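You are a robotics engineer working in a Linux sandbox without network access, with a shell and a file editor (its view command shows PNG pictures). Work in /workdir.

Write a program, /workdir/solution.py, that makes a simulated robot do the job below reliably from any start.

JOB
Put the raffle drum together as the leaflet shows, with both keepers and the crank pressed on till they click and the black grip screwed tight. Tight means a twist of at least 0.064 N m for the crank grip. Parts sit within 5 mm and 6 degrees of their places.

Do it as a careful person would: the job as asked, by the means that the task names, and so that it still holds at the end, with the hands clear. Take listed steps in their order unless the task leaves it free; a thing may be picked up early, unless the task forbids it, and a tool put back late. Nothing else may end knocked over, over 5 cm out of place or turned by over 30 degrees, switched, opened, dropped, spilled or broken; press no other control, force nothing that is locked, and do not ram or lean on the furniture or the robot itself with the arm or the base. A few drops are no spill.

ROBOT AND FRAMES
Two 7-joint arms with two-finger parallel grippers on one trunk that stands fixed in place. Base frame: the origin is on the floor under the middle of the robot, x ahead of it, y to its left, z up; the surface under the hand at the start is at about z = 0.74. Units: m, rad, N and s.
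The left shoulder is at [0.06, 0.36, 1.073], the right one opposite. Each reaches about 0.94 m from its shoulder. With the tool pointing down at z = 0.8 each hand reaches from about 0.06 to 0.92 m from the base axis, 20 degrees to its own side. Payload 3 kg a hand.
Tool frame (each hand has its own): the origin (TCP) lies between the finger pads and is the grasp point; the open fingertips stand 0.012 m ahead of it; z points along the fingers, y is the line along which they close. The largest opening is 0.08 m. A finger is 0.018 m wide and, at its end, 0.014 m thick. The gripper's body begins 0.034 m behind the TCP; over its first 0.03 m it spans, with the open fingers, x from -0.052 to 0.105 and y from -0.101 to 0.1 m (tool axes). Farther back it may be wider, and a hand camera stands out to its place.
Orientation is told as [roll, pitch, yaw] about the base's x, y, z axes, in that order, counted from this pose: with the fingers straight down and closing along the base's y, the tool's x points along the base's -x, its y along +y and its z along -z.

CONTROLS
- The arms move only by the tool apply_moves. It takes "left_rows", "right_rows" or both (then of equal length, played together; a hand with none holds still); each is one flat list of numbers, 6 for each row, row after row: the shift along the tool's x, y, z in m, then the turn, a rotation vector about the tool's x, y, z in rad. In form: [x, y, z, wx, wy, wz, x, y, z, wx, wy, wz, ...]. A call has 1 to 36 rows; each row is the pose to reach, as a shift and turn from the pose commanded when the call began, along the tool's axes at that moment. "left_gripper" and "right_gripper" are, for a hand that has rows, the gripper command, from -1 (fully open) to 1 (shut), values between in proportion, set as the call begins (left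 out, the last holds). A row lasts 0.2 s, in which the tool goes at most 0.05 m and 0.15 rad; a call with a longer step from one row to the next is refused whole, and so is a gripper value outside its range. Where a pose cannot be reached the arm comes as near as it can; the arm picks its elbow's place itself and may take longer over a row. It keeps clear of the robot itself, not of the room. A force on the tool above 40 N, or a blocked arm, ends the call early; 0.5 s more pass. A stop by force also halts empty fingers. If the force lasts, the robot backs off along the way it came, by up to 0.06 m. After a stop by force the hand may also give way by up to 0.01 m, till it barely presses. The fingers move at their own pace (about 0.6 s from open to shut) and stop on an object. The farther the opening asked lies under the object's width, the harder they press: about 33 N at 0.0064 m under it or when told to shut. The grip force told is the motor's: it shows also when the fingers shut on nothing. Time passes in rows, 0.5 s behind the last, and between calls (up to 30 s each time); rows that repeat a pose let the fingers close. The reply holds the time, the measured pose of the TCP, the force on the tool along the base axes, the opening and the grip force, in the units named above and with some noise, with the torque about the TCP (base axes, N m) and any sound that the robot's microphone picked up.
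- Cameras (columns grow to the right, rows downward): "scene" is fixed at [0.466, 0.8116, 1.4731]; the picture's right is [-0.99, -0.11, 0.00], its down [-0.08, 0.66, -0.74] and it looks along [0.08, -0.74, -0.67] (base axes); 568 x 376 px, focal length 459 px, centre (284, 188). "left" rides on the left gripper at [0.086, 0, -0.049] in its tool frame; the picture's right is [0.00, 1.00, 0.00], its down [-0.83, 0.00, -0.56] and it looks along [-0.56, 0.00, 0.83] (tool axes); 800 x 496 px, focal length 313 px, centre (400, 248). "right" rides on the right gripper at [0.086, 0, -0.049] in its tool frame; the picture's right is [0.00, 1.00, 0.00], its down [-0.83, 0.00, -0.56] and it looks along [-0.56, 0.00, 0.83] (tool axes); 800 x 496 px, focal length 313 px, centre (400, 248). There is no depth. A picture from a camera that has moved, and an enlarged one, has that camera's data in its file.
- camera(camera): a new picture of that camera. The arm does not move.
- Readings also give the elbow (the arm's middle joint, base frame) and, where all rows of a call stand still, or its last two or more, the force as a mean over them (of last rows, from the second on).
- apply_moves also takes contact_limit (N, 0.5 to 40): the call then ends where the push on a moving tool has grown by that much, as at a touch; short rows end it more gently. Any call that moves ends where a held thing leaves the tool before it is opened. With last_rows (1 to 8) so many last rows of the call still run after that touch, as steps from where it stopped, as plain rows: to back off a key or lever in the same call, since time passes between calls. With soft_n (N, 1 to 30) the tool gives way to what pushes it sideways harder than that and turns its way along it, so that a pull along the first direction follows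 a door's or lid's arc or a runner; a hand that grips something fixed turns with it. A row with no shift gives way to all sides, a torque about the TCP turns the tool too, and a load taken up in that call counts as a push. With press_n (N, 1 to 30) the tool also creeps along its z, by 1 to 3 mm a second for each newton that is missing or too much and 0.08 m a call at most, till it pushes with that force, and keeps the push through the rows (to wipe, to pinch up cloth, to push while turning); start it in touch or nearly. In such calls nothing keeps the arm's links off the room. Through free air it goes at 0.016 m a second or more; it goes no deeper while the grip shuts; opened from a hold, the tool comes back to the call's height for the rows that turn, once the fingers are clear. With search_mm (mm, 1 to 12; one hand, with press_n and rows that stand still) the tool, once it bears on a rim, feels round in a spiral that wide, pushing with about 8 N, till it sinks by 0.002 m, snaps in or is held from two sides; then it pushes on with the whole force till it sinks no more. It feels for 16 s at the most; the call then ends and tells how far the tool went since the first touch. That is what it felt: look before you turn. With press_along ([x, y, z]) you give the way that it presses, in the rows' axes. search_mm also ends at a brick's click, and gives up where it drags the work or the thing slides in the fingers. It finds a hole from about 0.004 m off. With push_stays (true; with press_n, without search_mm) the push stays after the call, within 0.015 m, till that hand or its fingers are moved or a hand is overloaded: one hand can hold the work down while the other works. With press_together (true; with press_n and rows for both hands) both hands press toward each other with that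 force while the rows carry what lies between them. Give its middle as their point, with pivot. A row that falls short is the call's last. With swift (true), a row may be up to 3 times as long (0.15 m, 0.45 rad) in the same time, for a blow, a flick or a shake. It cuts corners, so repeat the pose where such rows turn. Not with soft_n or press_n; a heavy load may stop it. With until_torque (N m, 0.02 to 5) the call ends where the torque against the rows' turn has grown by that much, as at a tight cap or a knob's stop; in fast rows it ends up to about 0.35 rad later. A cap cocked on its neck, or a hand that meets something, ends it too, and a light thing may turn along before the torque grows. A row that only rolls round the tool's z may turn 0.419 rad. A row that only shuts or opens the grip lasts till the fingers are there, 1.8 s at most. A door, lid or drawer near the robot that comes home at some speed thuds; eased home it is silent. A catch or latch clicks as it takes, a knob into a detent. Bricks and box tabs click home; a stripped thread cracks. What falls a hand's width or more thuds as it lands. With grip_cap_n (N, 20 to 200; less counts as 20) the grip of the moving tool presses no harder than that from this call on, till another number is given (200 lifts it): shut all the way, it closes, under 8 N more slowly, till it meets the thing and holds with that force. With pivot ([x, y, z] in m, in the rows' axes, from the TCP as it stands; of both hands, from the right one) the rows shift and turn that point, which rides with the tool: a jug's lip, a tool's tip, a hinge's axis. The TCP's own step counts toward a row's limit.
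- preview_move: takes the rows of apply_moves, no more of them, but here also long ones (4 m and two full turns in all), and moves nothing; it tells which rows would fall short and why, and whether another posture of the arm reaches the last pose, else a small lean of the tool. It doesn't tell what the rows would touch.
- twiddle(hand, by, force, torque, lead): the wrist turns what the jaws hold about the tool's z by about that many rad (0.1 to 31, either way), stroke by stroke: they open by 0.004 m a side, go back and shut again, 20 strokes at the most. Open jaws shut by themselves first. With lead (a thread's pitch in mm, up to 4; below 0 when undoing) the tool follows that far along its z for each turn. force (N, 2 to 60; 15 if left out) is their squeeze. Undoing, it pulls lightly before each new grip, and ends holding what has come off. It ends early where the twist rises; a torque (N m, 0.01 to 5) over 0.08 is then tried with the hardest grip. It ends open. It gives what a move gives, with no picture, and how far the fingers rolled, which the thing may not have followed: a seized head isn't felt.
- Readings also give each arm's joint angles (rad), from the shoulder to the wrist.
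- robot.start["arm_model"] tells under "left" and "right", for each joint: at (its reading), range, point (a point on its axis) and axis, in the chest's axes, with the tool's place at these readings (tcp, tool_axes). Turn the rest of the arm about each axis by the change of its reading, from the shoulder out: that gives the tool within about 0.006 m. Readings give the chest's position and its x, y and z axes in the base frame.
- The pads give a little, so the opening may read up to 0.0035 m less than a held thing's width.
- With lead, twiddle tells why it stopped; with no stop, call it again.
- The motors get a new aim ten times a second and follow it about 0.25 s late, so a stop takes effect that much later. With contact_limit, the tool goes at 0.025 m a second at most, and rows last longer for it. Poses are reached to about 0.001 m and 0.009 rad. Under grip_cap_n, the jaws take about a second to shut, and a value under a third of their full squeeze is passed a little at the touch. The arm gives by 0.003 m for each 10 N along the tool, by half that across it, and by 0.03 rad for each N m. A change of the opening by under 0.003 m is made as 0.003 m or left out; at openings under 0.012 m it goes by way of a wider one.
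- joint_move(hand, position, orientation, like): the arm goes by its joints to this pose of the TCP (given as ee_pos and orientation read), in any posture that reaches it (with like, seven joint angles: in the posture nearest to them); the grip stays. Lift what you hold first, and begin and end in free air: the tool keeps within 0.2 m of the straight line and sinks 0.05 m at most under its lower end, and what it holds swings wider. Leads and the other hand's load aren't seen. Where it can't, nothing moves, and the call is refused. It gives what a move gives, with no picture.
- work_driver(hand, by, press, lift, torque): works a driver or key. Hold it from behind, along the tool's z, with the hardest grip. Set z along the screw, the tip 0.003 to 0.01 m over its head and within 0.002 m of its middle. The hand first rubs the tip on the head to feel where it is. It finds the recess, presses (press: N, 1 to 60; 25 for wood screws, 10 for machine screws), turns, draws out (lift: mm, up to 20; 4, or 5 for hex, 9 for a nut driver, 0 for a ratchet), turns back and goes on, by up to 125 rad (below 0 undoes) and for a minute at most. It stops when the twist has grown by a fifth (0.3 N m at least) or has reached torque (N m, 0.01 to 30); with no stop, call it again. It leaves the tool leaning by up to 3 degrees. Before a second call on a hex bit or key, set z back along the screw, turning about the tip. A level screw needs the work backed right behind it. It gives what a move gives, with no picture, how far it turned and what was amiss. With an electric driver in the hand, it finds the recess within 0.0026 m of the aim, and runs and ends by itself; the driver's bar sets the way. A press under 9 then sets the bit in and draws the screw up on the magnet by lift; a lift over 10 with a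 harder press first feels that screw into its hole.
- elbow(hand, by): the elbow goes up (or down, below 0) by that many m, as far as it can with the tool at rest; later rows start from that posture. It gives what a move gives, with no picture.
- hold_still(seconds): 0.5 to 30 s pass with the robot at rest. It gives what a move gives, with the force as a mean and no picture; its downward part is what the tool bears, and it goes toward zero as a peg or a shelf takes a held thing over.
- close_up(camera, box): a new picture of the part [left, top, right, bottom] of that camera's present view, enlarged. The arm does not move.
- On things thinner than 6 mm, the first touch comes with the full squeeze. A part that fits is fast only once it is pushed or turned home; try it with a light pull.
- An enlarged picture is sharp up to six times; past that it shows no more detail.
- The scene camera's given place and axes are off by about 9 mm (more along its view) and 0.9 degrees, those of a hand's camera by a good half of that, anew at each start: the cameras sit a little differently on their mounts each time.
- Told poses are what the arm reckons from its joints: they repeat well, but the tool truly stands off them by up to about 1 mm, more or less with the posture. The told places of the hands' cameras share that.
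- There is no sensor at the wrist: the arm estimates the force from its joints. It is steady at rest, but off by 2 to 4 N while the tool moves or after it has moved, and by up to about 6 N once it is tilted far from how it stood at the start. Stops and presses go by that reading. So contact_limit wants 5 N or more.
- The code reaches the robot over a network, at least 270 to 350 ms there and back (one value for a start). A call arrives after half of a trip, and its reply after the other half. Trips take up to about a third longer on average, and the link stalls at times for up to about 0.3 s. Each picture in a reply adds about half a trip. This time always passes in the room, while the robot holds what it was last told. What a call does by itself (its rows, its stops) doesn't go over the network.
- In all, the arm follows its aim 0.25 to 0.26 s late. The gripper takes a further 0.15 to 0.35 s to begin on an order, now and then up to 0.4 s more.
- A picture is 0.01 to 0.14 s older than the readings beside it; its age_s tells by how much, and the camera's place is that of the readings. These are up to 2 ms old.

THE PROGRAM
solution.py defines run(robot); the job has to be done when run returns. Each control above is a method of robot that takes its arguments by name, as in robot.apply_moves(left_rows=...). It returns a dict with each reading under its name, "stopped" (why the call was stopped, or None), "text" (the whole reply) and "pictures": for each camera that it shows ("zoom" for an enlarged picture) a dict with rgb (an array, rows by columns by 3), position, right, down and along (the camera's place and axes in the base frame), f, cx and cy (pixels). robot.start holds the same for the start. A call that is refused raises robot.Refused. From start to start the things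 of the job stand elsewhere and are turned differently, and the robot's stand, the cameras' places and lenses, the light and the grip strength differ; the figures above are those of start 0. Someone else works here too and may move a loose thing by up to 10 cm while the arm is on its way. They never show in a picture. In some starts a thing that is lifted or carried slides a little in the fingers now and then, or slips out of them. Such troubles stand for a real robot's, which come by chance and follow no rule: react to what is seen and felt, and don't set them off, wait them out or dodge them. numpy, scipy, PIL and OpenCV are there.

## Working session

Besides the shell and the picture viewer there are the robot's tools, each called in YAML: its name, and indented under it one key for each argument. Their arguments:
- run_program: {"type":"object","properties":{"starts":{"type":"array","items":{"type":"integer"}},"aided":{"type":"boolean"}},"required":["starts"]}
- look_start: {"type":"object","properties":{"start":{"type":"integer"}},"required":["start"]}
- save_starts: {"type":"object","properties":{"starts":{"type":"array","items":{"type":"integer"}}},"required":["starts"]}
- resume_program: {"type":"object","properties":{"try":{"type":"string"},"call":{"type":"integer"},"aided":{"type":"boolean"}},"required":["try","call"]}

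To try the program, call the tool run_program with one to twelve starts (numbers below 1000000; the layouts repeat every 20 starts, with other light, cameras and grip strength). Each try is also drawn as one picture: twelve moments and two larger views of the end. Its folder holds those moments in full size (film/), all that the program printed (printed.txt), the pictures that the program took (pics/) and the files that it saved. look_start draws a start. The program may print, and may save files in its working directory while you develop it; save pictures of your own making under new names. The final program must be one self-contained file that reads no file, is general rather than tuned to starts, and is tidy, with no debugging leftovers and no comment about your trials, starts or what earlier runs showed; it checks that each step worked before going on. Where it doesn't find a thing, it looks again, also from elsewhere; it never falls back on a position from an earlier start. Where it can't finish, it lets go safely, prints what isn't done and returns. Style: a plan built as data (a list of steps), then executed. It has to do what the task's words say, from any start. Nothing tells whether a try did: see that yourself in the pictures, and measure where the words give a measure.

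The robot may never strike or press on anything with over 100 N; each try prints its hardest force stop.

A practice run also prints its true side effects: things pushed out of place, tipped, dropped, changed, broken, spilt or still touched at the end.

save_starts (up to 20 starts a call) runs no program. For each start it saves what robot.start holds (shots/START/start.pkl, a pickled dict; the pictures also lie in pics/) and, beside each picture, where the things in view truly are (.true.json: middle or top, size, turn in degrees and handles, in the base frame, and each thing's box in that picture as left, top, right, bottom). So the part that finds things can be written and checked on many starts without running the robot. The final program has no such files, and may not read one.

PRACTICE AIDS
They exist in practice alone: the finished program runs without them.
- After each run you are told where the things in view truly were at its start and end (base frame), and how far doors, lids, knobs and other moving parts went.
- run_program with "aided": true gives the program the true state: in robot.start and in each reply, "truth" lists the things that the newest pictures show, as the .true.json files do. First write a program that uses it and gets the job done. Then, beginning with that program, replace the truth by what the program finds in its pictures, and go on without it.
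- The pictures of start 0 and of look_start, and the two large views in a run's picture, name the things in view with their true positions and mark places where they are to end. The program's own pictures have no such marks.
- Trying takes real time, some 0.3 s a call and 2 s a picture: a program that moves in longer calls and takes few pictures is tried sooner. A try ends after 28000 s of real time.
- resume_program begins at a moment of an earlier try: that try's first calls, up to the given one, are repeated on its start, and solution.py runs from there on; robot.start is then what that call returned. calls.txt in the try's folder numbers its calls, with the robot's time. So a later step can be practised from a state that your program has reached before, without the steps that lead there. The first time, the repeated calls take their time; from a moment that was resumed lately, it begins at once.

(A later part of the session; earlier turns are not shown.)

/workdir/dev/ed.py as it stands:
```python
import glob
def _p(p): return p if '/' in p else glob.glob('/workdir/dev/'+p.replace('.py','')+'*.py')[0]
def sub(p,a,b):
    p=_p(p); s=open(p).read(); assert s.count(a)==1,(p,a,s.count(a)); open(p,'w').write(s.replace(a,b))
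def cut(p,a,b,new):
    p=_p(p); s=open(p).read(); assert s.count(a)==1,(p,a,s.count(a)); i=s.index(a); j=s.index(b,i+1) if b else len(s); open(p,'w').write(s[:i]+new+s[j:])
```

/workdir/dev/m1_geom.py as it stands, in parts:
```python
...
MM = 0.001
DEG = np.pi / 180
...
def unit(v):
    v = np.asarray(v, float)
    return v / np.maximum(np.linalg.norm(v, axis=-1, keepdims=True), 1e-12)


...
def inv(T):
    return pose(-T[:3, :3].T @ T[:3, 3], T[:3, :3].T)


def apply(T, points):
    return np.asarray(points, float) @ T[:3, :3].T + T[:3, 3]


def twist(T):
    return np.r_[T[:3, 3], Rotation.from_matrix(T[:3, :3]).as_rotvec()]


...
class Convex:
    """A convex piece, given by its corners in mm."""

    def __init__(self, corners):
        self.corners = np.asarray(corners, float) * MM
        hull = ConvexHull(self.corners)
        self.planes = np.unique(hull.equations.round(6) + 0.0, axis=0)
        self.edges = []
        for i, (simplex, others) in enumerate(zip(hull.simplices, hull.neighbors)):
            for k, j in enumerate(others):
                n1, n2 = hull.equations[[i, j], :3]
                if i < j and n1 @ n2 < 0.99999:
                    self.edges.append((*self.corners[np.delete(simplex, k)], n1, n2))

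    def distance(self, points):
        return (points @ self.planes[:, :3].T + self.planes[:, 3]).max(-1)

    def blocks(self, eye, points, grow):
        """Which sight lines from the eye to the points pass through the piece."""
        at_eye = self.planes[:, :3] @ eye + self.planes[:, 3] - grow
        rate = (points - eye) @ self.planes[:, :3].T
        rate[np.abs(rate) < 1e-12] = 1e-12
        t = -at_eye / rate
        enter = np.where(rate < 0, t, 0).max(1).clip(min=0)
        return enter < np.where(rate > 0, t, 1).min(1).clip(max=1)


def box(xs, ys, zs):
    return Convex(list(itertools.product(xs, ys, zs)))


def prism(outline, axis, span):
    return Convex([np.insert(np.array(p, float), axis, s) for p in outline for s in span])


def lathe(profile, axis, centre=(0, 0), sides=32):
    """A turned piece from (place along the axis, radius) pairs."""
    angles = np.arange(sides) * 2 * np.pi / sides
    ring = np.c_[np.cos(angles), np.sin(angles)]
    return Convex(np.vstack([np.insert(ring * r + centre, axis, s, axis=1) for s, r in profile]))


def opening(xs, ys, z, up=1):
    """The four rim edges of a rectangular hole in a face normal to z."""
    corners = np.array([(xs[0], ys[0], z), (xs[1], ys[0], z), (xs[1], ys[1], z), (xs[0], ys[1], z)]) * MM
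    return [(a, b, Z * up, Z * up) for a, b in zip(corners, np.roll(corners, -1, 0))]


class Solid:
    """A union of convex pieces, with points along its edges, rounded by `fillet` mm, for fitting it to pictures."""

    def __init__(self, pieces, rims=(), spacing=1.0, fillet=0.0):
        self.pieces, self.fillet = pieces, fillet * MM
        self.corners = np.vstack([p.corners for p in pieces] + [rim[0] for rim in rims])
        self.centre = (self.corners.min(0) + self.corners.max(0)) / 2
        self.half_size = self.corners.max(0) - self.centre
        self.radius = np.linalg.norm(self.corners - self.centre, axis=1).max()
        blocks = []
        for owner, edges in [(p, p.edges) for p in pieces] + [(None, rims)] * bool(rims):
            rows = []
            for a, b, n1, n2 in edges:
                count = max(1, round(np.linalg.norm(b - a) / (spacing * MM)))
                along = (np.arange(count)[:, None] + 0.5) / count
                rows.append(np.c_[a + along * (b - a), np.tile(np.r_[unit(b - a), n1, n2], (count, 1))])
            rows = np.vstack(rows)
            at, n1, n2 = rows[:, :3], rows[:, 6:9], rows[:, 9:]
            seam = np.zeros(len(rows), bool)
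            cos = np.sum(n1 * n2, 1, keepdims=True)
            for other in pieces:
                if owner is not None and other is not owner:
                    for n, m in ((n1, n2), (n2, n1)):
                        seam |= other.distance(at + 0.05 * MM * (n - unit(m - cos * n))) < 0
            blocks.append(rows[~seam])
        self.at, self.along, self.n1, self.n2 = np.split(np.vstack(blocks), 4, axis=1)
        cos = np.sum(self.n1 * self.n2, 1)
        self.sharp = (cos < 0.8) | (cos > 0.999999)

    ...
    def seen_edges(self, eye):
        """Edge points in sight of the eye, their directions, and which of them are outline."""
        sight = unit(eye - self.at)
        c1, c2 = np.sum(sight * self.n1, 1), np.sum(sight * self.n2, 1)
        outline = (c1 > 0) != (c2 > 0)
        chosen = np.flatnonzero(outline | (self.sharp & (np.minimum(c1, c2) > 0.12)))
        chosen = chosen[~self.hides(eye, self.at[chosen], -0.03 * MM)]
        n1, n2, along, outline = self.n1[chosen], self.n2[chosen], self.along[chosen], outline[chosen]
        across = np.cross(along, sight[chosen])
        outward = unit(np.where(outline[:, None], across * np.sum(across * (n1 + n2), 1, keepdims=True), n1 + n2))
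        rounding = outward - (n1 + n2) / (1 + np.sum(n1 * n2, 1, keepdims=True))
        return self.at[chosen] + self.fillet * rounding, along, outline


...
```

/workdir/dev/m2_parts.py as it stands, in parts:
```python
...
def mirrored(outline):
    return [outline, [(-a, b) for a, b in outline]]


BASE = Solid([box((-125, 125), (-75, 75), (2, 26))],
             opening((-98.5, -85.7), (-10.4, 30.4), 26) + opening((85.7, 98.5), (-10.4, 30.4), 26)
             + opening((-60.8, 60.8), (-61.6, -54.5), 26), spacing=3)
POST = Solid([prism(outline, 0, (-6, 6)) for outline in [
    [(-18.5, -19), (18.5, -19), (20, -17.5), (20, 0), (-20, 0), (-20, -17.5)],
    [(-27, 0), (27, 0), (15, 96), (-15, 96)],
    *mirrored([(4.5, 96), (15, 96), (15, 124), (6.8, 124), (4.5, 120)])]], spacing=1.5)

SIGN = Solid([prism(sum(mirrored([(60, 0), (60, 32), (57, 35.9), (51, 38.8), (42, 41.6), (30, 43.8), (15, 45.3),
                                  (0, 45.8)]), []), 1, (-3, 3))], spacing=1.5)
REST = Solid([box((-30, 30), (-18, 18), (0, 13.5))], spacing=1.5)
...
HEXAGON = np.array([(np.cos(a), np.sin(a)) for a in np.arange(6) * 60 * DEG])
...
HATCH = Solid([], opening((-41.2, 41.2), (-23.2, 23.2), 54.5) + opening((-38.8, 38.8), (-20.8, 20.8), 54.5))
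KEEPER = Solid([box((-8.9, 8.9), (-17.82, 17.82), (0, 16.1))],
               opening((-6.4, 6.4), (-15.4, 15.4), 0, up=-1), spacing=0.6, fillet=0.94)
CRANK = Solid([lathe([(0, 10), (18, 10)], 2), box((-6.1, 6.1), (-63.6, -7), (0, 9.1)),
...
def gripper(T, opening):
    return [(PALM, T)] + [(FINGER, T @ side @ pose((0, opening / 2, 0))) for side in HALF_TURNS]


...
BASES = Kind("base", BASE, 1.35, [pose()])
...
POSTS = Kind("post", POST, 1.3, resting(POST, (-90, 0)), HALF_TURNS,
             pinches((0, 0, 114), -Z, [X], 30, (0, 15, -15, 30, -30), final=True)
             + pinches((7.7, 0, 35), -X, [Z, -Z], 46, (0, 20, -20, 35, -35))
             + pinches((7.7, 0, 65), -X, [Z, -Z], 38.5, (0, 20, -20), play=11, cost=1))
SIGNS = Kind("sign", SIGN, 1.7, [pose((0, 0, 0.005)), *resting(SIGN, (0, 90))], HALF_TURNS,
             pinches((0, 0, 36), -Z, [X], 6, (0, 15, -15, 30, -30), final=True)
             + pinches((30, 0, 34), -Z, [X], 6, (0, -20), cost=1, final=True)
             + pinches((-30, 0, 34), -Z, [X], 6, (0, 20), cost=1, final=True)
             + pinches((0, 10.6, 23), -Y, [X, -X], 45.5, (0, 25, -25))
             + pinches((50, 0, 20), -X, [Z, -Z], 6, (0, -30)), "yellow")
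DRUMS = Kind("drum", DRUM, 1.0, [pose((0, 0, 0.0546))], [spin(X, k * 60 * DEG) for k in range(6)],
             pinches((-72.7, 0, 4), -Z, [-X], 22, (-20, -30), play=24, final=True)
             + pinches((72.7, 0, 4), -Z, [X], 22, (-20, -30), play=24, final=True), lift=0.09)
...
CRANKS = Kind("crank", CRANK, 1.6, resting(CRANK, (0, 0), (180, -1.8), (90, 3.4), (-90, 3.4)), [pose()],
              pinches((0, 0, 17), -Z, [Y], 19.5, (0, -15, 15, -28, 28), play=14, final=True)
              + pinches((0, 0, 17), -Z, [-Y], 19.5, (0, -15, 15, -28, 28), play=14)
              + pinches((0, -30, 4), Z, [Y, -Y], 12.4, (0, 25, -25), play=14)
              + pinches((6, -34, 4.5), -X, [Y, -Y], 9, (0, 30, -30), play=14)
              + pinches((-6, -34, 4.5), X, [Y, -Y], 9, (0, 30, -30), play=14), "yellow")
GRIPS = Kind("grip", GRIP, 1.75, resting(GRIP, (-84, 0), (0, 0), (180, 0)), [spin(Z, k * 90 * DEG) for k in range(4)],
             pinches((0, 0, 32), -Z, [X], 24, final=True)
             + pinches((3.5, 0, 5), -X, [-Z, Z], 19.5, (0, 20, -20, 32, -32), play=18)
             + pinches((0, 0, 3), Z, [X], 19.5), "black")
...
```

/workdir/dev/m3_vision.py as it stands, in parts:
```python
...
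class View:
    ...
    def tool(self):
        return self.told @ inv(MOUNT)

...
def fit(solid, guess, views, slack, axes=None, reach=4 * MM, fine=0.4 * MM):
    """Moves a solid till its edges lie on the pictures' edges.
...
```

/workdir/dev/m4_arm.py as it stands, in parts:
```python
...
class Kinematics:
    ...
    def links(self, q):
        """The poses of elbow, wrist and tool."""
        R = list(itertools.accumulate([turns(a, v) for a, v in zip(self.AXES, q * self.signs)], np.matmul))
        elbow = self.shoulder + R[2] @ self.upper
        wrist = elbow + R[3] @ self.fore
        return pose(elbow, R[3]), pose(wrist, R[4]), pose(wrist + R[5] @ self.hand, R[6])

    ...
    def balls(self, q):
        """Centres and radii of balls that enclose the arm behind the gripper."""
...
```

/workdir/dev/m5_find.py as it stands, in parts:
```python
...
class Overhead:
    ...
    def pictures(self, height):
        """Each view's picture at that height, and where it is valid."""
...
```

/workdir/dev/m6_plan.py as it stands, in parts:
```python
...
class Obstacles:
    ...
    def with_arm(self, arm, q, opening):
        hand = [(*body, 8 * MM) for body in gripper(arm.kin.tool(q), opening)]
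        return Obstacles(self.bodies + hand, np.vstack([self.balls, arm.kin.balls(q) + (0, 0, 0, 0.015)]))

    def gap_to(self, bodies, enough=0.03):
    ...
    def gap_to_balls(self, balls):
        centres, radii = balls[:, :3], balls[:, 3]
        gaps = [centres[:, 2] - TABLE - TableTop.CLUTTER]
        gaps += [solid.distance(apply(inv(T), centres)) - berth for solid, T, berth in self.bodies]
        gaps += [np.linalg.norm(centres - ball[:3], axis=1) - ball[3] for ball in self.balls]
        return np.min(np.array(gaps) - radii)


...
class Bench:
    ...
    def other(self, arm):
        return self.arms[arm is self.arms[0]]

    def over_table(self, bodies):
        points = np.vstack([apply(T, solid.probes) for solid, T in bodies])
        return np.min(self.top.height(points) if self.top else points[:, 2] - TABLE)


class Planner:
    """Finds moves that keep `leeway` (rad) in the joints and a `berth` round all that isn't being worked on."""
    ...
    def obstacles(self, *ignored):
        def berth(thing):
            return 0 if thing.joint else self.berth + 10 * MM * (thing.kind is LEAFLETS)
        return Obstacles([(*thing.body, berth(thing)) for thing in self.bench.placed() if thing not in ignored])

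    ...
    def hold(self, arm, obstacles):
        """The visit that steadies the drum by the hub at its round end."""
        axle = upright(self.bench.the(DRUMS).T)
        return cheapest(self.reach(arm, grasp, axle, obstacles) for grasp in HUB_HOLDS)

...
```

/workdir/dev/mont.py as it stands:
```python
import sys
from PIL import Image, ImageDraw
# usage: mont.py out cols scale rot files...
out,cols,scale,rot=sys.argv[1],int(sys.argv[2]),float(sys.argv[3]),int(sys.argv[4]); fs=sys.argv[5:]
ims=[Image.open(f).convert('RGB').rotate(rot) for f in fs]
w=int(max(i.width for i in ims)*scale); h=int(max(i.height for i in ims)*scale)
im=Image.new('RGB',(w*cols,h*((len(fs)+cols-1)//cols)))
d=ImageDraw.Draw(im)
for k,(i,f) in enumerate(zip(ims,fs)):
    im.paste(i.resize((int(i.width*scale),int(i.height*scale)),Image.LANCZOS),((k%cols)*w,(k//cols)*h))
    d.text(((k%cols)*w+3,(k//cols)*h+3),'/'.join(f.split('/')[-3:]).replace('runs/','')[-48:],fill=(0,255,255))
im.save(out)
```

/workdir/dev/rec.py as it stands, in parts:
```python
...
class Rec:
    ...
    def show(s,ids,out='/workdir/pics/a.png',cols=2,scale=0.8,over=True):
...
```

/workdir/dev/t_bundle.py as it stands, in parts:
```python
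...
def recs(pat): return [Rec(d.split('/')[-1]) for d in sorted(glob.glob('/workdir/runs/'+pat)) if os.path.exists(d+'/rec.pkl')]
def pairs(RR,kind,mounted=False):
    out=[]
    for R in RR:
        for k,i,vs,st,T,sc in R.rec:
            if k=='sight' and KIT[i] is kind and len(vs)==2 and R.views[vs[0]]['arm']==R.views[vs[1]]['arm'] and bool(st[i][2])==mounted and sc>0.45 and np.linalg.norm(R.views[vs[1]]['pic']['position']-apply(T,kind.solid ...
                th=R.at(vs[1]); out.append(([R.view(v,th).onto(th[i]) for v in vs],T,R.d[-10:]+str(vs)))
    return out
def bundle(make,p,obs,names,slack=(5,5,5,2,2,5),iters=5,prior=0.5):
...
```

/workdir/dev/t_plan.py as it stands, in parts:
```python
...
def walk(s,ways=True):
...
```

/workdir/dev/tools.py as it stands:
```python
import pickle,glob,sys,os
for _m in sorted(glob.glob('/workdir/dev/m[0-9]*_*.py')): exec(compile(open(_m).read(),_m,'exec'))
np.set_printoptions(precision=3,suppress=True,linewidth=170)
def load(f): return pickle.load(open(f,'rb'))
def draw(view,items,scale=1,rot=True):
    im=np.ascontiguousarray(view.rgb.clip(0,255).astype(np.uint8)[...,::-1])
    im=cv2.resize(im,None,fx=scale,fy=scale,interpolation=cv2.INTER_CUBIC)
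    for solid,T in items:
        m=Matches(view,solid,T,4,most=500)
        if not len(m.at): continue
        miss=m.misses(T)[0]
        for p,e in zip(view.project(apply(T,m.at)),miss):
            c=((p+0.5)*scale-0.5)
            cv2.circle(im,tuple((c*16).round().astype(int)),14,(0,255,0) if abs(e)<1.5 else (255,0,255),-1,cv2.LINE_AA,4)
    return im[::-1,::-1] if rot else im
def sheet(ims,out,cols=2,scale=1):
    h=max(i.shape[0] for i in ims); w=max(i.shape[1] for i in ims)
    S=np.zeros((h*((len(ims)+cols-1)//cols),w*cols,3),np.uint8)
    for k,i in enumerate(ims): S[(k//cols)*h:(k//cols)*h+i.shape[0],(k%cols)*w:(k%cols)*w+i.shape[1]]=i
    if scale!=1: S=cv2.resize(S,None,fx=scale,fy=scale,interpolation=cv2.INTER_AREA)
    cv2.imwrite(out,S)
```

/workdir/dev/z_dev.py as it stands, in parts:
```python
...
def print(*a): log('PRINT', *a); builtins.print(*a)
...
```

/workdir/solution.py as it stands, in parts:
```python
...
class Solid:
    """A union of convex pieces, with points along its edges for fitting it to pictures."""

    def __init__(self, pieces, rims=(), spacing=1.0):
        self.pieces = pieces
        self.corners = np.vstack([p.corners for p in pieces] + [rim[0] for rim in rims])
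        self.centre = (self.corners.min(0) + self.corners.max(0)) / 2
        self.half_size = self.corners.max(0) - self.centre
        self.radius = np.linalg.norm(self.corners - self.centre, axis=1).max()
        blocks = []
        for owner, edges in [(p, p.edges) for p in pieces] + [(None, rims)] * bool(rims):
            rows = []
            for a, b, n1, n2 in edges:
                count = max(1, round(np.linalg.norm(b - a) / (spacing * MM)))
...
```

```bash
cd /workdir && export OMP_NUM_THREADS=1 OPENBLAS_NUM_THREADS=1
python3 - <<'E'
exec(open('dev/ed.py').read())
sub('m1','''count = max(1, round(np.linalg.norm(b - a) / (spacing * MM)))''','''count = max(1 if owner or not pieces else 12, round(np.linalg.norm(b - a) / (spacing * MM)))''')
E
cat > /tmp/a.py <<'E'
exec(open('/workdir/dev/t_bundle.py').read())
np.set_printoptions(precision=1,suppress=True,linewidth=170,sign=' ')
U=np.repeat([MM,DEG],3)
RR=recs('024_*')
def rep(obs,Ts,S):
    D=np.array([np.r_[(apply(T,S.centre)-apply(o[1],S.centre))/MM,twist(inv(o[1])@T)[3:]/DEG,10*fit(S,T,o[0],(.1,)*6,reach=.5*MM).score] for o,T in zip(obs,Ts)]); print(len(D),D.mean(0),D.std(0))
if sys.argv[1]=='a':
    obs=pairs(RR,BASES)
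    obs=[o for o in obs if int(o[2].split('[')[1].split(',')[0])<25]
    mk=lambda a,b,r,z0,m0,m1,y0,y1,sx,s0,s1: Solid([box((-a,a), (-b,b), (z0, 26))],
             opening((-m1, -m0), (y0,y1), 26) + opening((m0,m1), (y0,y1), 26) + opening((-sx,sx), (s0,s1), 26), spacing=3,fillet=r)
    p,Ts=bundle(mk,(125,75,1,2,85.7,98.5,-10.4,30.4,60.8,-61.6,-54.5),obs,'a b r z0 m0 m1 y0 y1 sx s0 s1',(5,5,2,.2,.2,3),4); rep(obs,Ts,mk(*p))
    obs=pairs(RR,SIGNS)
    mk=lambda a,t,r,h0,h1,h2,h3,h4,h5,h6: Solid([prism(sum(mirrored([(a, 0), (a, h0), (57, h1), (51, h2), (42, h3), (30, h4), (15, h5),(0, h6)]), []), 1, (-t, t))], spacing=1.5,fillet=r)
    p,Ts=bundle(mk,(60,3,.7,32,35.9,38.8,41.6,43.8,45.3,45.8),obs,'a t r h0 h1 h2 h3 h4 h5 h6',(5,5,2,.5,.2,3),4); rep(obs,Ts,mk(*p))
else:
    obs=pairs(RR,POSTS)+pairs(RR,POSTS,True)
    mk=lambda t,r,w0,w1,w2,h1,H,d,g,c: Solid([prism(outline, 0, (-t, t)) for outline in [
    [(-w0+1.5, -d), (w0-1.5, -d), (w0, 1.5-d), (w0, 0), (-w0, 0), (-w0, 1.5-d)],
    [(-w1, 0), (w1, 0), (w2, h1), (-w2, h1)],
    *mirrored([(g, h1), (w2, h1), (w2, H), (c, H), (g, H-4)])]], spacing=1.5,fillet=r)
    p,Ts=bundle(mk,(6,.7,20,27,15,96,124,19,4.5,6.8),obs[::2],'t r w0 w1 w2 h1 H d g c',(5,5,2,1,1,3),4); rep(obs[::2],Ts,mk(*p))
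    obs=pairs(RR,GRIPS)
    def mk(a,b,c,d,e,f,H):
        P=[(0,a),(11,b),(15,c),(25,d),(34.5,e),(H,f)]; return Solid([lathe(pair, 2, sides=48) for pair in zip(P, P[1:])])
    p,Ts=bundle(mk,(9.8,9.9,10.45,12.5,12.5,9,39.7),obs,'a b c d e f H',(5,5,2,3,3,3),3); rep(obs,Ts,mk(*p))
E
(timeout 560 python3 /tmp/a.py a > /tmp/o1 2>&1 & timeout 560 python3 /tmp/a.py b > /tmp/o2 2>&1; wait); cat /tmp/o1 /tmp/o2
```

```text
{'a': 125.12, 'b': 74.88, 'r': 1.0, 'z0': 2.0, 'm0': 85.5, 'm1': 98.47, 'y0': -10.52, 'y1': 30.54, 'sx': 60.7, 's0': -61.58, 's1': -54.37} rms 0.174
{'a': 125.14, 'b': 74.85, 'r': 1.0, 'z0': 2.0, 'm0': 85.48, 'm1': 98.48, 'y0': -10.54, 'y1': 30.55, 'sx': 60.71, 's0': -61.6, 's1': -54.34} rms 0.149
{'a': 125.15, 'b': 74.84, 'r': 1.0, 'z0': 2.0, 'm0': 85.48, 'm1': 98.48, 'y0': -10.54, 'y1': 30.55, 'sx': 60.71, 's0': -61.6, 's1': -54.34} rms 0.148
{'a': 125.15, 'b': 74.84, 'r': 1.0, 'z0': 2.0, 'm0': 85.48, 'm1': 98.48, 'y0': -10.54, 'y1': 30.55, 'sx': 60.71, 's0': -61.6, 's1': -54.34} rms 0.147
10 [-0.2 -0.3  0.7  0.  -0.  -0.1  9.6] [ 0.4  0.7  0.4  0.1  0.1  0.2  0.6]
{'a': 60.0, 't': 3.01, 'r': 0.7, 'h0': 32.02, 'h1': 35.9, 'h2': 38.87, 'h3': 41.57, 'h4': 43.72, 'h5': 45.19, 'h6': 45.74} rms 0.129
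{'a': 60.0, 't': 3.01, 'r': 0.73, 'h0': 32.04, 'h1': 35.9, 'h2': 38.87, 'h3': 41.57, 'h4': 43.7, 'h5': 45.18, 'h6': 45.73} rms 0.126
{'a': 60.01, 't': 3.01, 'r': 0.74, 'h0': 32.05, 'h1': 35.9, 'h2': 38.87, 'h3': 41.57, 'h4': 43.7, 'h5': 45.17, 'h6': 45.72} rms 0.126
{'a': 60.03, 't': 3.0, 'r': 0.75, 'h0': 32.06, 'h1': 35.91, 'h2': 38.88, 'h3': 41.57, 'h4': 43.7, 'h5': 45.17, 'h6': 45.73} rms 0.126
8 [-0.1 -0.5  0.8 -0.  -0.1  0.   9.4] [ 0.2  0.8  0.7  0.1  0.3  0.   0.4]
{'t': 5.98, 'r': 0.7, 'w0': 19.95, 'w1': 26.98, 'w2': 15.01, 'h1': 95.99, 'H': 123.86, 'd': 18.86, 'g': 4.45, 'c': 6.96} rms 0.145
{'t': 5.94, 'r': 0.61, 'w0': 19.94, 'w1': 26.98, 'w2': 15.0, 'h1': 96.01, 'H': 123.82, 'd': 18.79, 'g': 4.44, 'c': 7.07} rms 0.141
{'t': 5.93, 'r': 0.5, 'w0': 19.91, 'w1': 26.95, 'w2': 14.99, 'h1': 95.86, 'H': 123.7, 'd': 18.78, 'g': 4.44, 'c': 7.14} rms 0.139
{'t': 5.93, 'r': 0.54, 'w0': 19.93, 'w1': 26.97, 'w2': 15.0, 'h1': 96.01, 'H': 123.81, 'd': 18.74, 'g': 4.44, 'c': 7.18} rms 0.139
17 [ 0.3 -0.1  0.8 -0.  -0.3 -0.   9.3] [ 0.3  0.2  0.4  0.   0.3  0.3  0.3]
{'a': 9.8, 'b': 9.92, 'c': 10.4, 'd': 12.5, 'e': 12.47, 'f': 8.98, 'H': 39.6} rms 0.108
{'a': 9.8, 'b': 9.92, 'c': 10.38, 'd': 12.5, 'e': 12.46, 'f': 8.97, 'H': 39.59} rms 0.106
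{'a': 9.8, 'b': 9.93, 'c': 10.37, 'd': 12.5, 'e': 12.45, 'f': 8.97, 'H': 39.58} rms 0.107
7 [ 0.1 -0.1  0.4 -0.  -0.7 -0.   8.7] [ 0.5  0.4  0.4  0.2  0.7  1.3  0.7]
```

```bash
cd /workdir && export OMP_NUM_THREADS=1 OPENBLAS_NUM_THREADS=1; python3 - <<'E'
exec(open('dev/ed.py').read())
sub('m2','''opening((-98.5, -85.7), (-10.4, 30.4), 26) + opening((85.7, 98.5), (-10.4, 30.4), 26)
             + opening((-60.8, 60.8), (-61.6, -54.5), 26), spacing=3)''','''opening((-98.5, -85.5), (-10.5, 30.5), 26) + opening((85.5, 98.5), (-10.5, 30.5), 26)
             + opening((-60.7, 60.7), (-61.6, -54.4), 26), spacing=3, fillet=1)''')
sub('m2','''[(-18.5, -19), (18.5, -19), (20, -17.5), (20, 0), (-20, 0), (-20, -17.5)],''','''[(-18.5, -18.8), (18.5, -18.8), (20, -17.3), (20, 0), (-20, 0), (-20, -17.3)],''')
sub('m2','''(15, 124), (6.8, 124), (4.5, 120)])]], spacing=1.5)

''','''(15, 123.9), (7.1, 123.9), (4.5, 120)])]], spacing=1.5, fillet=0.7)
''')
sub('m2','''(30, 43.8), (15, 45.3),
                                  (0, 45.8)]), []), 1, (-3, 3))], spacing=1.5)''','''(30, 43.7), (15, 45.2),
                                  (0, 45.7)]), []), 1, (-3, 3))], spacing=1.5, fillet=0.75)''')
E
awk '$1>565 && $1<588' runs/024_start0/log.txt | grep -E "sight|load" | cut -c1-150; awk '$1>540 && $1<720' runs/024_start1/log.txt | grep -v -E '\. [lr] |sight (leaf|base|sign)|MOUNT' | cut -c1-150
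```

```text
 577.3       sight base [56] 0.94/0.04 [-0.0 -1.7 -0.0 | 0.0 -0.0 0.0] 
 577.3       sight drum [56] 0.86/0.80 [-1.2 -0.2 -0.0 | 0.2 -0.5 0.3] seat[-4.2 -0.0 0.2 | -179.9 0.2 0.6]
 583.9       sight base [56, 57] 0.90/0.05 [-0.0 0.2 -0.0 | 0.0 -0.0 0.1] 
 583.9       sight drum [56, 57] 0.74/0.81 [0.1 0.4 0.1 | -0.2 0.0 0.7] seat[-4.1 -0.4 0.1 | 179.9 -1.3 -0.5]
 587.6     load grip 58 0.80 0.80 [-0.1 0.0 0.0 | 0.0 -0.0 0.0] vs grasp [-0.0 -0.1 0.2 | -0.1 -0.0 -0.1] 
 587.6     sight base [58] 0.00/0.00 [0.0 0.0 0.0 | 0.0 0.0 0.0] 
 587.6     sight drum [58] 0.48/0.07 [4.3 -0.5 0.1 | 27.5 0.1 -0.9] seat[0.2 -0.0 -0.0 | -152.5 0.0 -0.0]
 587.6     sight crank [58] 0.28/0.51 [1.4 0.4 -0.1 | 0.1 -0.0 3.5] seat[1.1 -0.6 0.0 | -0.0 -0.0 3.6]
 540.5      TAKE grip left g[1] c1.3 at[0.523, -0.257, 0.75]
 555.1       sight grip [50] 0.38/1.00 [-0.2 -0.0 2.1 | -4.0 -0.0 -0.4] 
 555.1  PRINT Setback while trying to start the grip on the crank's stud: the grip isn't where it was.
 555.1  SURVEY
 587.8   sight grip [51, 52, 53, 54] 0.88/1.00 [0.0 -4.0 -0.1 | 2.3 0.0 0.2] 
 587.8   TURN_CRANK 3.141592653589793 0.20943951023931956
 587.8    BRING grip
 587.8     PICK grip left g[1] c1.4 at[0.52, -0.255, 0.75]
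 587.8      TAKE grip left g[1] c1.4 at[0.52, -0.255, 0.75]
 600.2       sight grip [55] 0.96/1.00 [-0.0 -0.7 -0.1 | -0.8 -0.0 -0.1] 
 606.3       sight grip [55, 56] 0.91/1.00 [0.1 -0.1 -0.0 | -0.1 -0.0 -0.0] 
 611.4     PUT grip left g[1] c0.7 at[0.374, 0.05, 0.75]
 631.7      load grip 57 0.66 0.97 [-0.0 0.0 0.4 | -0.0 -3.4 0.0] vs grasp [0.1 0.0 0.3 | -0.0 -3.4 0.0] SLID
 642.7    TAKE crank right g[] c0.8 at[0.527, -0.079, 0.866]
 649.6     sight drum [58] 0.97/0.16 [0.6 -0.6 -0.1 | 0.8 0.0 -0.1] seat[-0.0 -0.0 0.1 | -8.4 -0.2 -0.1]
 649.6     sight crank [58] 0.78/1.00 [0.6 0.5 -0.0 | 0.5 -0.0 -0.1] seat[-0.1 -0.4 0.0 | 0.4 -0.1 0.3]
 655.4     sight drum [58, 59] 1.00/0.15 [0.2 0.2 0.1 | 0.3 -0.2 -0.1] seat[0.2 0.2 0.1 | -8.1 -0.4 -0.2]
 655.4     sight crank [58, 59] 0.73/1.00 [0.1 -0.5 0.0 | -0.5 0.1 -0.3] seat[-0.0 -0.9 0.1 | -0.1 -0.0 0.0]
 676.3   BRING grip grip
 676.3    PICK grip left g[1] c0.7 at[0.374, 0.05, 0.75]
 689.3     TAKE grip left g[1] c0.7 at[0.374, 0.05, 0.75]
 695.2      sight grip [60] 0.94/1.00 [0.1 -0.3 -1.7 | -0.0 -0.0 -0.0] 
 700.7      sight grip [60, 61] 0.93/1.00 [0.1 0.0 -0.0 | 0.0 -0.0 0.0] 
 705.8    HAND_OVER grip right g[0] c2.8 at[0.466, 0.0, 0.94]
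 712.2     load grip 62 0.61 1.00 [-0.6 0.1 0.5 | 0.0 -2.8 0.6] vs grasp [-0.9 0.1 0.0 | 0.0 -2.8 0.6] SLID
 714.4     TAKE grip right g[0] c2.8 at[0.466, 0.0, 0.94]
 715.6  PRINT Setback while trying to start the grip on the crank's stud: the right arm has no clear way.
 715.6  SURVEY
```

```bash
cd /workdir && export OMP_NUM_THREADS=1 OPENBLAS_NUM_THREADS=1; cat > /tmp/a.py <<'E'
exec(open('/workdir/dev/rec.py').read())
ims=Rec('024_start0').show([56,58,64],out=None)+Rec('024_start1').show([50,58],out=None)+Rec('024_start6').show([49],out=None)
sheet(ims,'/workdir/pics/a.png',3,0.65)
E
python3 /tmp/a.py
```

```text
(no output)
```

View /workdir/pics/a.png

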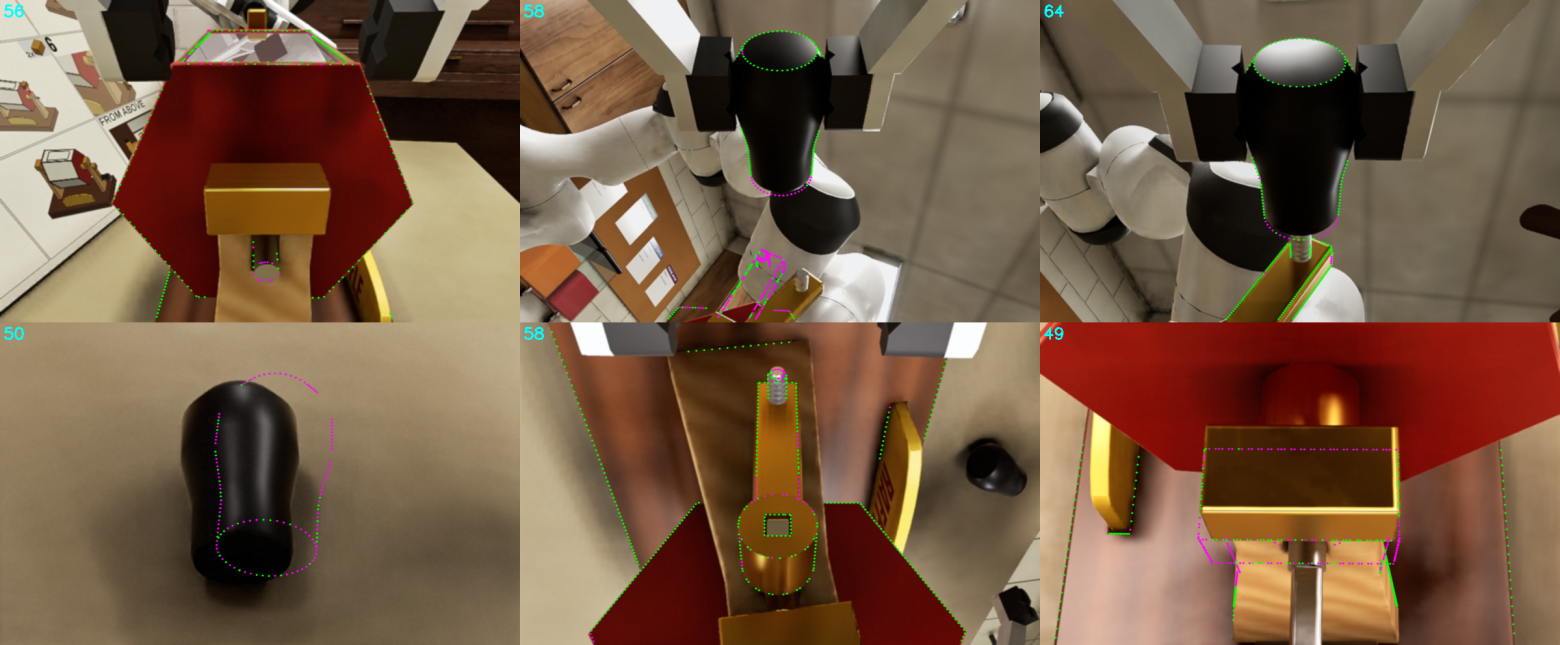

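```bash
cd /workdir && export OMP_NUM_THREADS=1 OPENBLAS_NUM_THREADS=1; awk '$1>440 && $1<645' runs/024_start0/log.txt | grep -E "sight (base|drum|crank)|TURN|PRESS" | cut -c1-150 | sed 's/  */ /g'; cat > /tmp/a.py <<'E'
exec(open('/workdir/dev/t_plan.py').read())
_w=Planner.way
def w(s,a,q):
    try: return _w(s,a,q)
    except Setback:
        o=s.bench.other(a); print('from',a.q,'to',q,'\n',a.kin.tool(q),'\nother',o.q,'\n',o.T,'\n',a.kin.links(q)[0][:3,3],a.kin.links(q)[1][:3,3])
        ob=s.obstacles(a.load).with_arm(o,o.q,o.width)
        for x in np.linspace(a.q,q,14):
            g=gripper(a.kin.tool(x),a.width); print('%.3f %.3f %.3f'%(ob.gap_to(g),s.bench.over_table(g),ob.gap_to_balls(a.kin.balls(x))),end=' | ')
        raise
Planner.way=w
walk(1)
E
python3 /tmp/a.py
```

```text
 441.3 sight base [46] 0.99/0.28 [2.7 1.1 0.0 | 0.0 -0.0 -0.1] 
 441.3 sight drum [46] 0.89/0.25 [-2.0 -0.7 -0.2 | 0.5 -0.3 0.2] seat[-1.6 0.1 0.1 | -8.7 -0.1 0.1]
 446.9 sight base [46, 47] 0.99/0.28 [0.2 0.3 0.0 | -0.0 -0.0 -0.0] 
 446.9 sight drum [46, 47] 0.92/0.25 [-0.0 -0.1 0.0 | -0.1 0.1 -0.0] seat[-1.6 -0.1 0.1 | -8.8 -0.0 0.1]
 455.6 PRESS_HOME right [-0.11 0.99 0. ]
 474.5 sight base [48] 1.00/0.13 [0.0 0.3 0.0 | -0.0 -0.0 0.0] 
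 474.5 sight drum [48] 0.97/0.13 [-1.3 -0.1 0.0 | -0.4 -0.2 -0.1] seat[-2.9 -0.2 0.2 | -9.2 -0.3 -0.1]
 474.5 sight crank [48] 0.79/0.83 [0.0 -0.9 0.0 | -0.2 -0.0 0.3] seat[0.0 -0.9 0.0 | -0.2 -0.0 0.3]
 474.5 TURN_CRANK 3.141592653589793 0.20943951023931956
 478.0 sight base [49] 1.00/0.14 [0.0 0.2 0.0 | -0.0 -0.0 -0.0] 
 478.0 sight drum [49] 0.98/0.14 [0.0 0.0 -0.0 | 0.0 -0.1 -0.0] seat[-2.8 -0.1 0.2 | -9.2 -0.4 -0.1]
 478.0 sight crank [49] 0.77/0.92 [0.1 -0.0 0.0 | 0.1 0.1 0.0] seat[0.1 -0.9 0.0 | -0.1 0.1 0.3]
 483.6 sight base [49, 50] 1.00/0.14 [-0.0 -0.1 -0.0 | 0.0 0.0 0.0] 
 483.6 sight drum [49, 50] 0.99/0.14 [-0.2 -0.1 0.0 | -0.1 0.3 0.3] seat[-3.0 -0.2 0.2 | -9.3 -0.1 0.2]
 483.6 sight crank [49, 50] 0.63/0.86 [-0.5 -0.1 0.1 | 0.0 -0.1 -0.2] seat[-0.3 -1.0 0.1 | -0.1 -0.0 0.1]
 577.3 sight base [56] 0.94/0.04 [-0.0 -1.7 -0.0 | 0.0 -0.0 0.0] 
 577.3 sight drum [56] 0.86/0.80 [-1.2 -0.2 -0.0 | 0.2 -0.5 0.3] seat[-4.2 -0.0 0.2 | -179.9 0.2 0.6]
 583.9 sight base [56, 57] 0.90/0.05 [-0.0 0.2 -0.0 | 0.0 -0.0 0.1] 
 583.9 sight drum [56, 57] 0.74/0.81 [0.1 0.4 0.1 | -0.2 0.0 0.7] seat[-4.1 -0.4 0.1 | 179.9 -1.3 -0.5]
 587.6 sight base [58] 0.00/0.00 [0.0 0.0 0.0 | 0.0 0.0 0.0] 
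 587.6 sight drum [58] 0.48/0.07 [4.3 -0.5 0.1 | 27.5 0.1 -0.9] seat[0.2 -0.0 -0.0 | -152.5 0.0 -0.0]
 587.6 sight crank [58] 0.28/0.51 [1.4 0.4 -0.1 | 0.1 -0.0 3.5] seat[1.1 -0.6 0.0 | -0.0 -0.0 3.6]
 615.1 sight base [59, 60] 0.98/0.60 [-1.7 0.5 -0.0 | -0.0 -0.0 0.2] 
 615.1 TURN_CRANK 3.141592653589793 0.20943951023931956
 631.0 sight base [61] 1.00/0.04 [-0.0 -0.6 -0.0 | 0.0 -0.0 -0.4] 
 631.0 sight drum [61] 0.76/0.72 [2.1 -1.3 0.2 | -16.9 0.3 -0.9] seat[-2.0 0.8 -0.0 | 163.0 0.2 -0.2]
 637.0 sight base [61, 62] 0.96/0.06 [-0.0 0.1 -0.0 | 0.0 -0.0 0.1] 
 637.0 sight drum [61, 62] 0.78/0.73 [0.2 -0.0 -0.0 | -0.1 -0.1 0.1] seat[-1.8 0.8 -0.0 | 163.0 -0.0 -0.4]
 641.1 sight base [63] 0.00/0.00 [0.0 0.0 0.0 | 0.0 0.0 0.0] 
 641.1 sight drum [63] 0.93/0.12 [1.2 -1.1 0.3 | -0.4 0.4 -0.1] seat[-0.7 1.7 -0.7 | 162.6 0.2 0.1]
 641.1 sight crank [63] 0.77/0.54 [1.0 1.1 -0.1 | 0.1 0.1 -1.0] seat[0.7 0.1 0.0 | -0.0 0.1 -0.9]
from [-0.24  -0.736 -0.163  2.601 -0.114  1.272 -0.328] to [-1.286  1.432  1.2    2.831  2.585  0.802 -1.228] 
 [[ 0.     0.707  0.707  0.394]
 [-0.    -0.707  0.707 -0.072]
 [ 1.    -0.     0.     0.94 ]
 [ 0.     0.     0.     1.   ]] 
other [ 0.526  0.159  0.21   2.227 -0.048  0.759 -1.588] 
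 [[ 0.707  0.707  0.     0.462]
 [ 0.707 -0.707 -0.    -0.004]
 [ 0.     0.    -1.     0.944]
 [ 0.     0.     0.     1.   ]] 
 [ 0.223 -0.642  1.087] [ 0.306 -0.277  0.97 ]
0.030 0.368 0.244 | 0.030 0.306 0.217 | 0.030 0.243 0.201 | 0.030 0.183 0.196 | 0.030 0.119 0.183 | 0.030 0.063 0.125 | 0.030 0.021 0.076 | 0.030 -0.006 0.039 | 0.030 -0.016 0.016 | 0.030 -0.010 0.009 | 0.030 0.010 0.017 | 0.030 0.048 0.041 | 0.030 0.095 0.063 | 0.030 0.147 0.082 | 1 |post pick:L18(2.4) hand:R0(1.7) seat:R0(0.4) |post pick:R5(0.3) hand:L0(0.9) seat:L0(0.4) |sign pick:R0(0.6) seat:R0(0.4) |drum pick:L0(0.7) seat:L0(1.1) |keeper pick:R0(1.1) seat:R0(0.5) |keeper pick:L0(0.8) seat:L0(0.5) |crank pick:L5(1.0) put:L5(0.5) pick:R0(0.6) seat:R0(0.6) |grip turn(0.6) ASIDE grip pick:L1(1.3) put:L1(1.4) pick:L1(1.4) hand:R0(2.8) NOWAY seat:R0(0.4) 25s
```

```bash
cd /workdir && export OMP_NUM_THREADS=1 OPENBLAS_NUM_THREADS=1
python3 - <<'E'
exec(open('dev/ed.py').read())
sub('m1','''    """A convex piece, given by its corners in mm."""

    def __init__(self, corners):
        self.corners = np.asarray(corners, float) * MM
''','''    """A convex piece, given by its corners and the radius of its edges in mm."""

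    def __init__(self, corners, fillet=0.0):
        self.corners, self.fillet = np.asarray(corners, float) * MM, fillet * MM
''')
sub('m1','''def box(xs, ys, zs):
    return Convex(list(itertools.product(xs, ys, zs)))


def prism(outline, axis, span):
    return Convex([np.insert(np.array(p, float), axis, s) for p in outline for s in span])
''','''def box(xs, ys, zs, fillet=0.0):
    return Convex(list(itertools.product(xs, ys, zs)), fillet)


def prism(outline, axis, span, fillet=0.0):
    return Convex([np.insert(np.array(p, float), axis, s) for p in outline for s in span], fillet)
''')
sub('m1','''    """A union of convex pieces, with points along its edges, rounded by `fillet` mm, for fitting it to pictures."""

    def __init__(self, pieces, rims=(), spacing=1.0, fillet=0.0):
        self.pieces, self.fillet = pieces, fillet * MM
''','''    """A union of convex pieces, with points along its edges for fitting it to pictures."""

    def __init__(self, pieces, rims=(), spacing=1.0):
        self.pieces = pieces
''')
sub('m1','''                rows.append(np.c_[a + along * (b - a), np.tile(np.r_[unit(b - a), n1, n2], (count, 1))])''','''                shape = np.r_[unit(b - a), n1, n2, owner.fillet if owner else 0]
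                rows.append(np.c_[a + along * (b - a), np.tile(shape, (count, 1))])''')
sub('m1','''        self.at, self.along, self.n1, self.n2 = np.split(np.vstack(blocks), 4, axis=1)
        cos = np.sum(self.n1 * self.n2, 1)
        self.sharp = (cos < 0.8) | (cos > 0.999999)''','''        self.at, self.along, self.n1, self.n2, self.fillet = np.hsplit(np.vstack(blocks), (3, 6, 9, 12))
        cos = np.sum(self.n1 * self.n2, 1)
        self.sharp = (cos < 0.8) & (self.fillet[:, 0] < 1.1 * MM) | (cos > 0.999999)''')
sub('m1','self.fillet * rounding','self.fillet[chosen] * rounding')
sub('m2','(-75, 75), (2, 26))','(-75, 75), (2, 26), 1)'); sub('m2','spacing=3, fillet=1)','spacing=3)')
sub('m2','prism(outline, 0, (-6, 6))','prism(outline, 0, (-6, 6), 0.7)'); sub('m2',', fillet=0.7)',')')
sub('m2','(-3, 3))], spacing=1.5, fillet=0.75)','(-3, 3), 0.75)], spacing=1.5)')
sub('m2','(0, 16.1))]','(0, 16.1), 0.94)]'); sub('m2',', fillet=0.94)',')')
E
cat > /tmp/a.py <<'E'
exec(open('/workdir/dev/t_bundle.py').read())
np.set_printoptions(precision=1,suppress=True,linewidth=170,sign=' ')
RR=recs('024_*')
def rep(obs,Ts,S):
    D=np.array([np.r_[(apply(T,S.centre)-apply(o[1],S.centre))/MM,twist(inv(o[1])@T)[3:]/DEG,10*fit(S,T,o[0],(.1,)*6,reach=.5*MM).score] for o,T in zip(obs,Ts)]); print(len(D),D.mean(0),D.std(0),D[:,-1])
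if sys.argv[1]=='a':
    obs=pairs(RR,CRANKS)+pairs(RR,CRANKS,True)
    mk=lambda R,H,w,L,t,sr,sh,sy,q,z0,r: Solid([lathe([(0, R), (H, R)], 2), box((-w, w), (-L, -7), (z0, t),r),
               lathe([(t, sr), (sh-.8, sr), (sh, sr-.8)], 2, centre=(0, -sy))], opening((-q, q), (-q, q), H), spacing=0.8)
    p,Ts=bundle(mk,(10,18,6.4,63.9,9.1,2.85,19.9,55,3.3,0,1.8),obs,'R H w L t sr sh sy q z0 r',(5,5,5,1,1,5),6); rep(obs,Ts,mk(*p))
    sheet([draw(o[0][1],[(mk(*p),T)]) for o,T in list(zip(obs,Ts))[3::3]][:3],'/tmp/c.png',3,0.65)
else:
    obs=pairs(RR,DRUMS)+pairs(RR,DRUMS,True)
    mk=lambda R,L,R2,h,r,a,e,s,E: Solid([prism(HEXAGON * R, 0, (-L, -56)), prism(HEXAGON * R, 0, (56, L)), prism(HEXAGON * R2, 0, (-56, 56)),
              lathe([(-h, r), (-L, r)], 0), lathe([(L, r), (h, r)], 0), lathe([(-e, a), (-h, a)], 0), lathe([(h, a), (103, a)], 0), box((103,E),(-s,s),(-s,s))], spacing=1.5)
    p,Ts=bundle(mk,(63.1,60,61.5,85,11,4,103,2.8,120),obs,'R L R2 h r a e s E',(5,5,2,.5,.5,2),5); rep(obs,Ts,mk(*p))
    sheet([draw(o[0][k],[(mk(*p),T)]) for k,(o,T) in zip((0,1,0),list(zip(obs,Ts))[1::2])],'/tmp/d.png',3,0.65)
E
(timeout 560 python3 /tmp/a.py a > /tmp/o1 2>&1 & timeout 560 python3 /tmp/a.py b > /tmp/o2 2>&1; wait); tail -n 3 /tmp/o1 /tmp/o2; python3 dev/mont.py pics/a.png 1 1 0 /tmp/c.png /tmp/d.png
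```

```text
==> /tmp/o1 <==
    cos = np.sum(n1 * n2, 1, keepdims=True)
                 ~~~^~~~
ValueError: operands could not be broadcast together with shapes (564,3) (564,4) 

==> /tmp/o2 <==
    cos = np.sum(n1 * n2, 1, keepdims=True)
                 ~~~^~~~
ValueError: operands could not be broadcast together with shapes (564,3) (564,4) Traceback (most recent call last):
  File "/workdir/dev/mont.py", line 5, in <module>
    ims=[Image.open(f).convert('RGB').rotate(rot) for f in fs]
         ~~~~~~~~~~^^^
    fp = builtins.open(filename, "rb")
FileNotFoundError: [Errno 2] No such file or directory: '/tmp/c.png'
```

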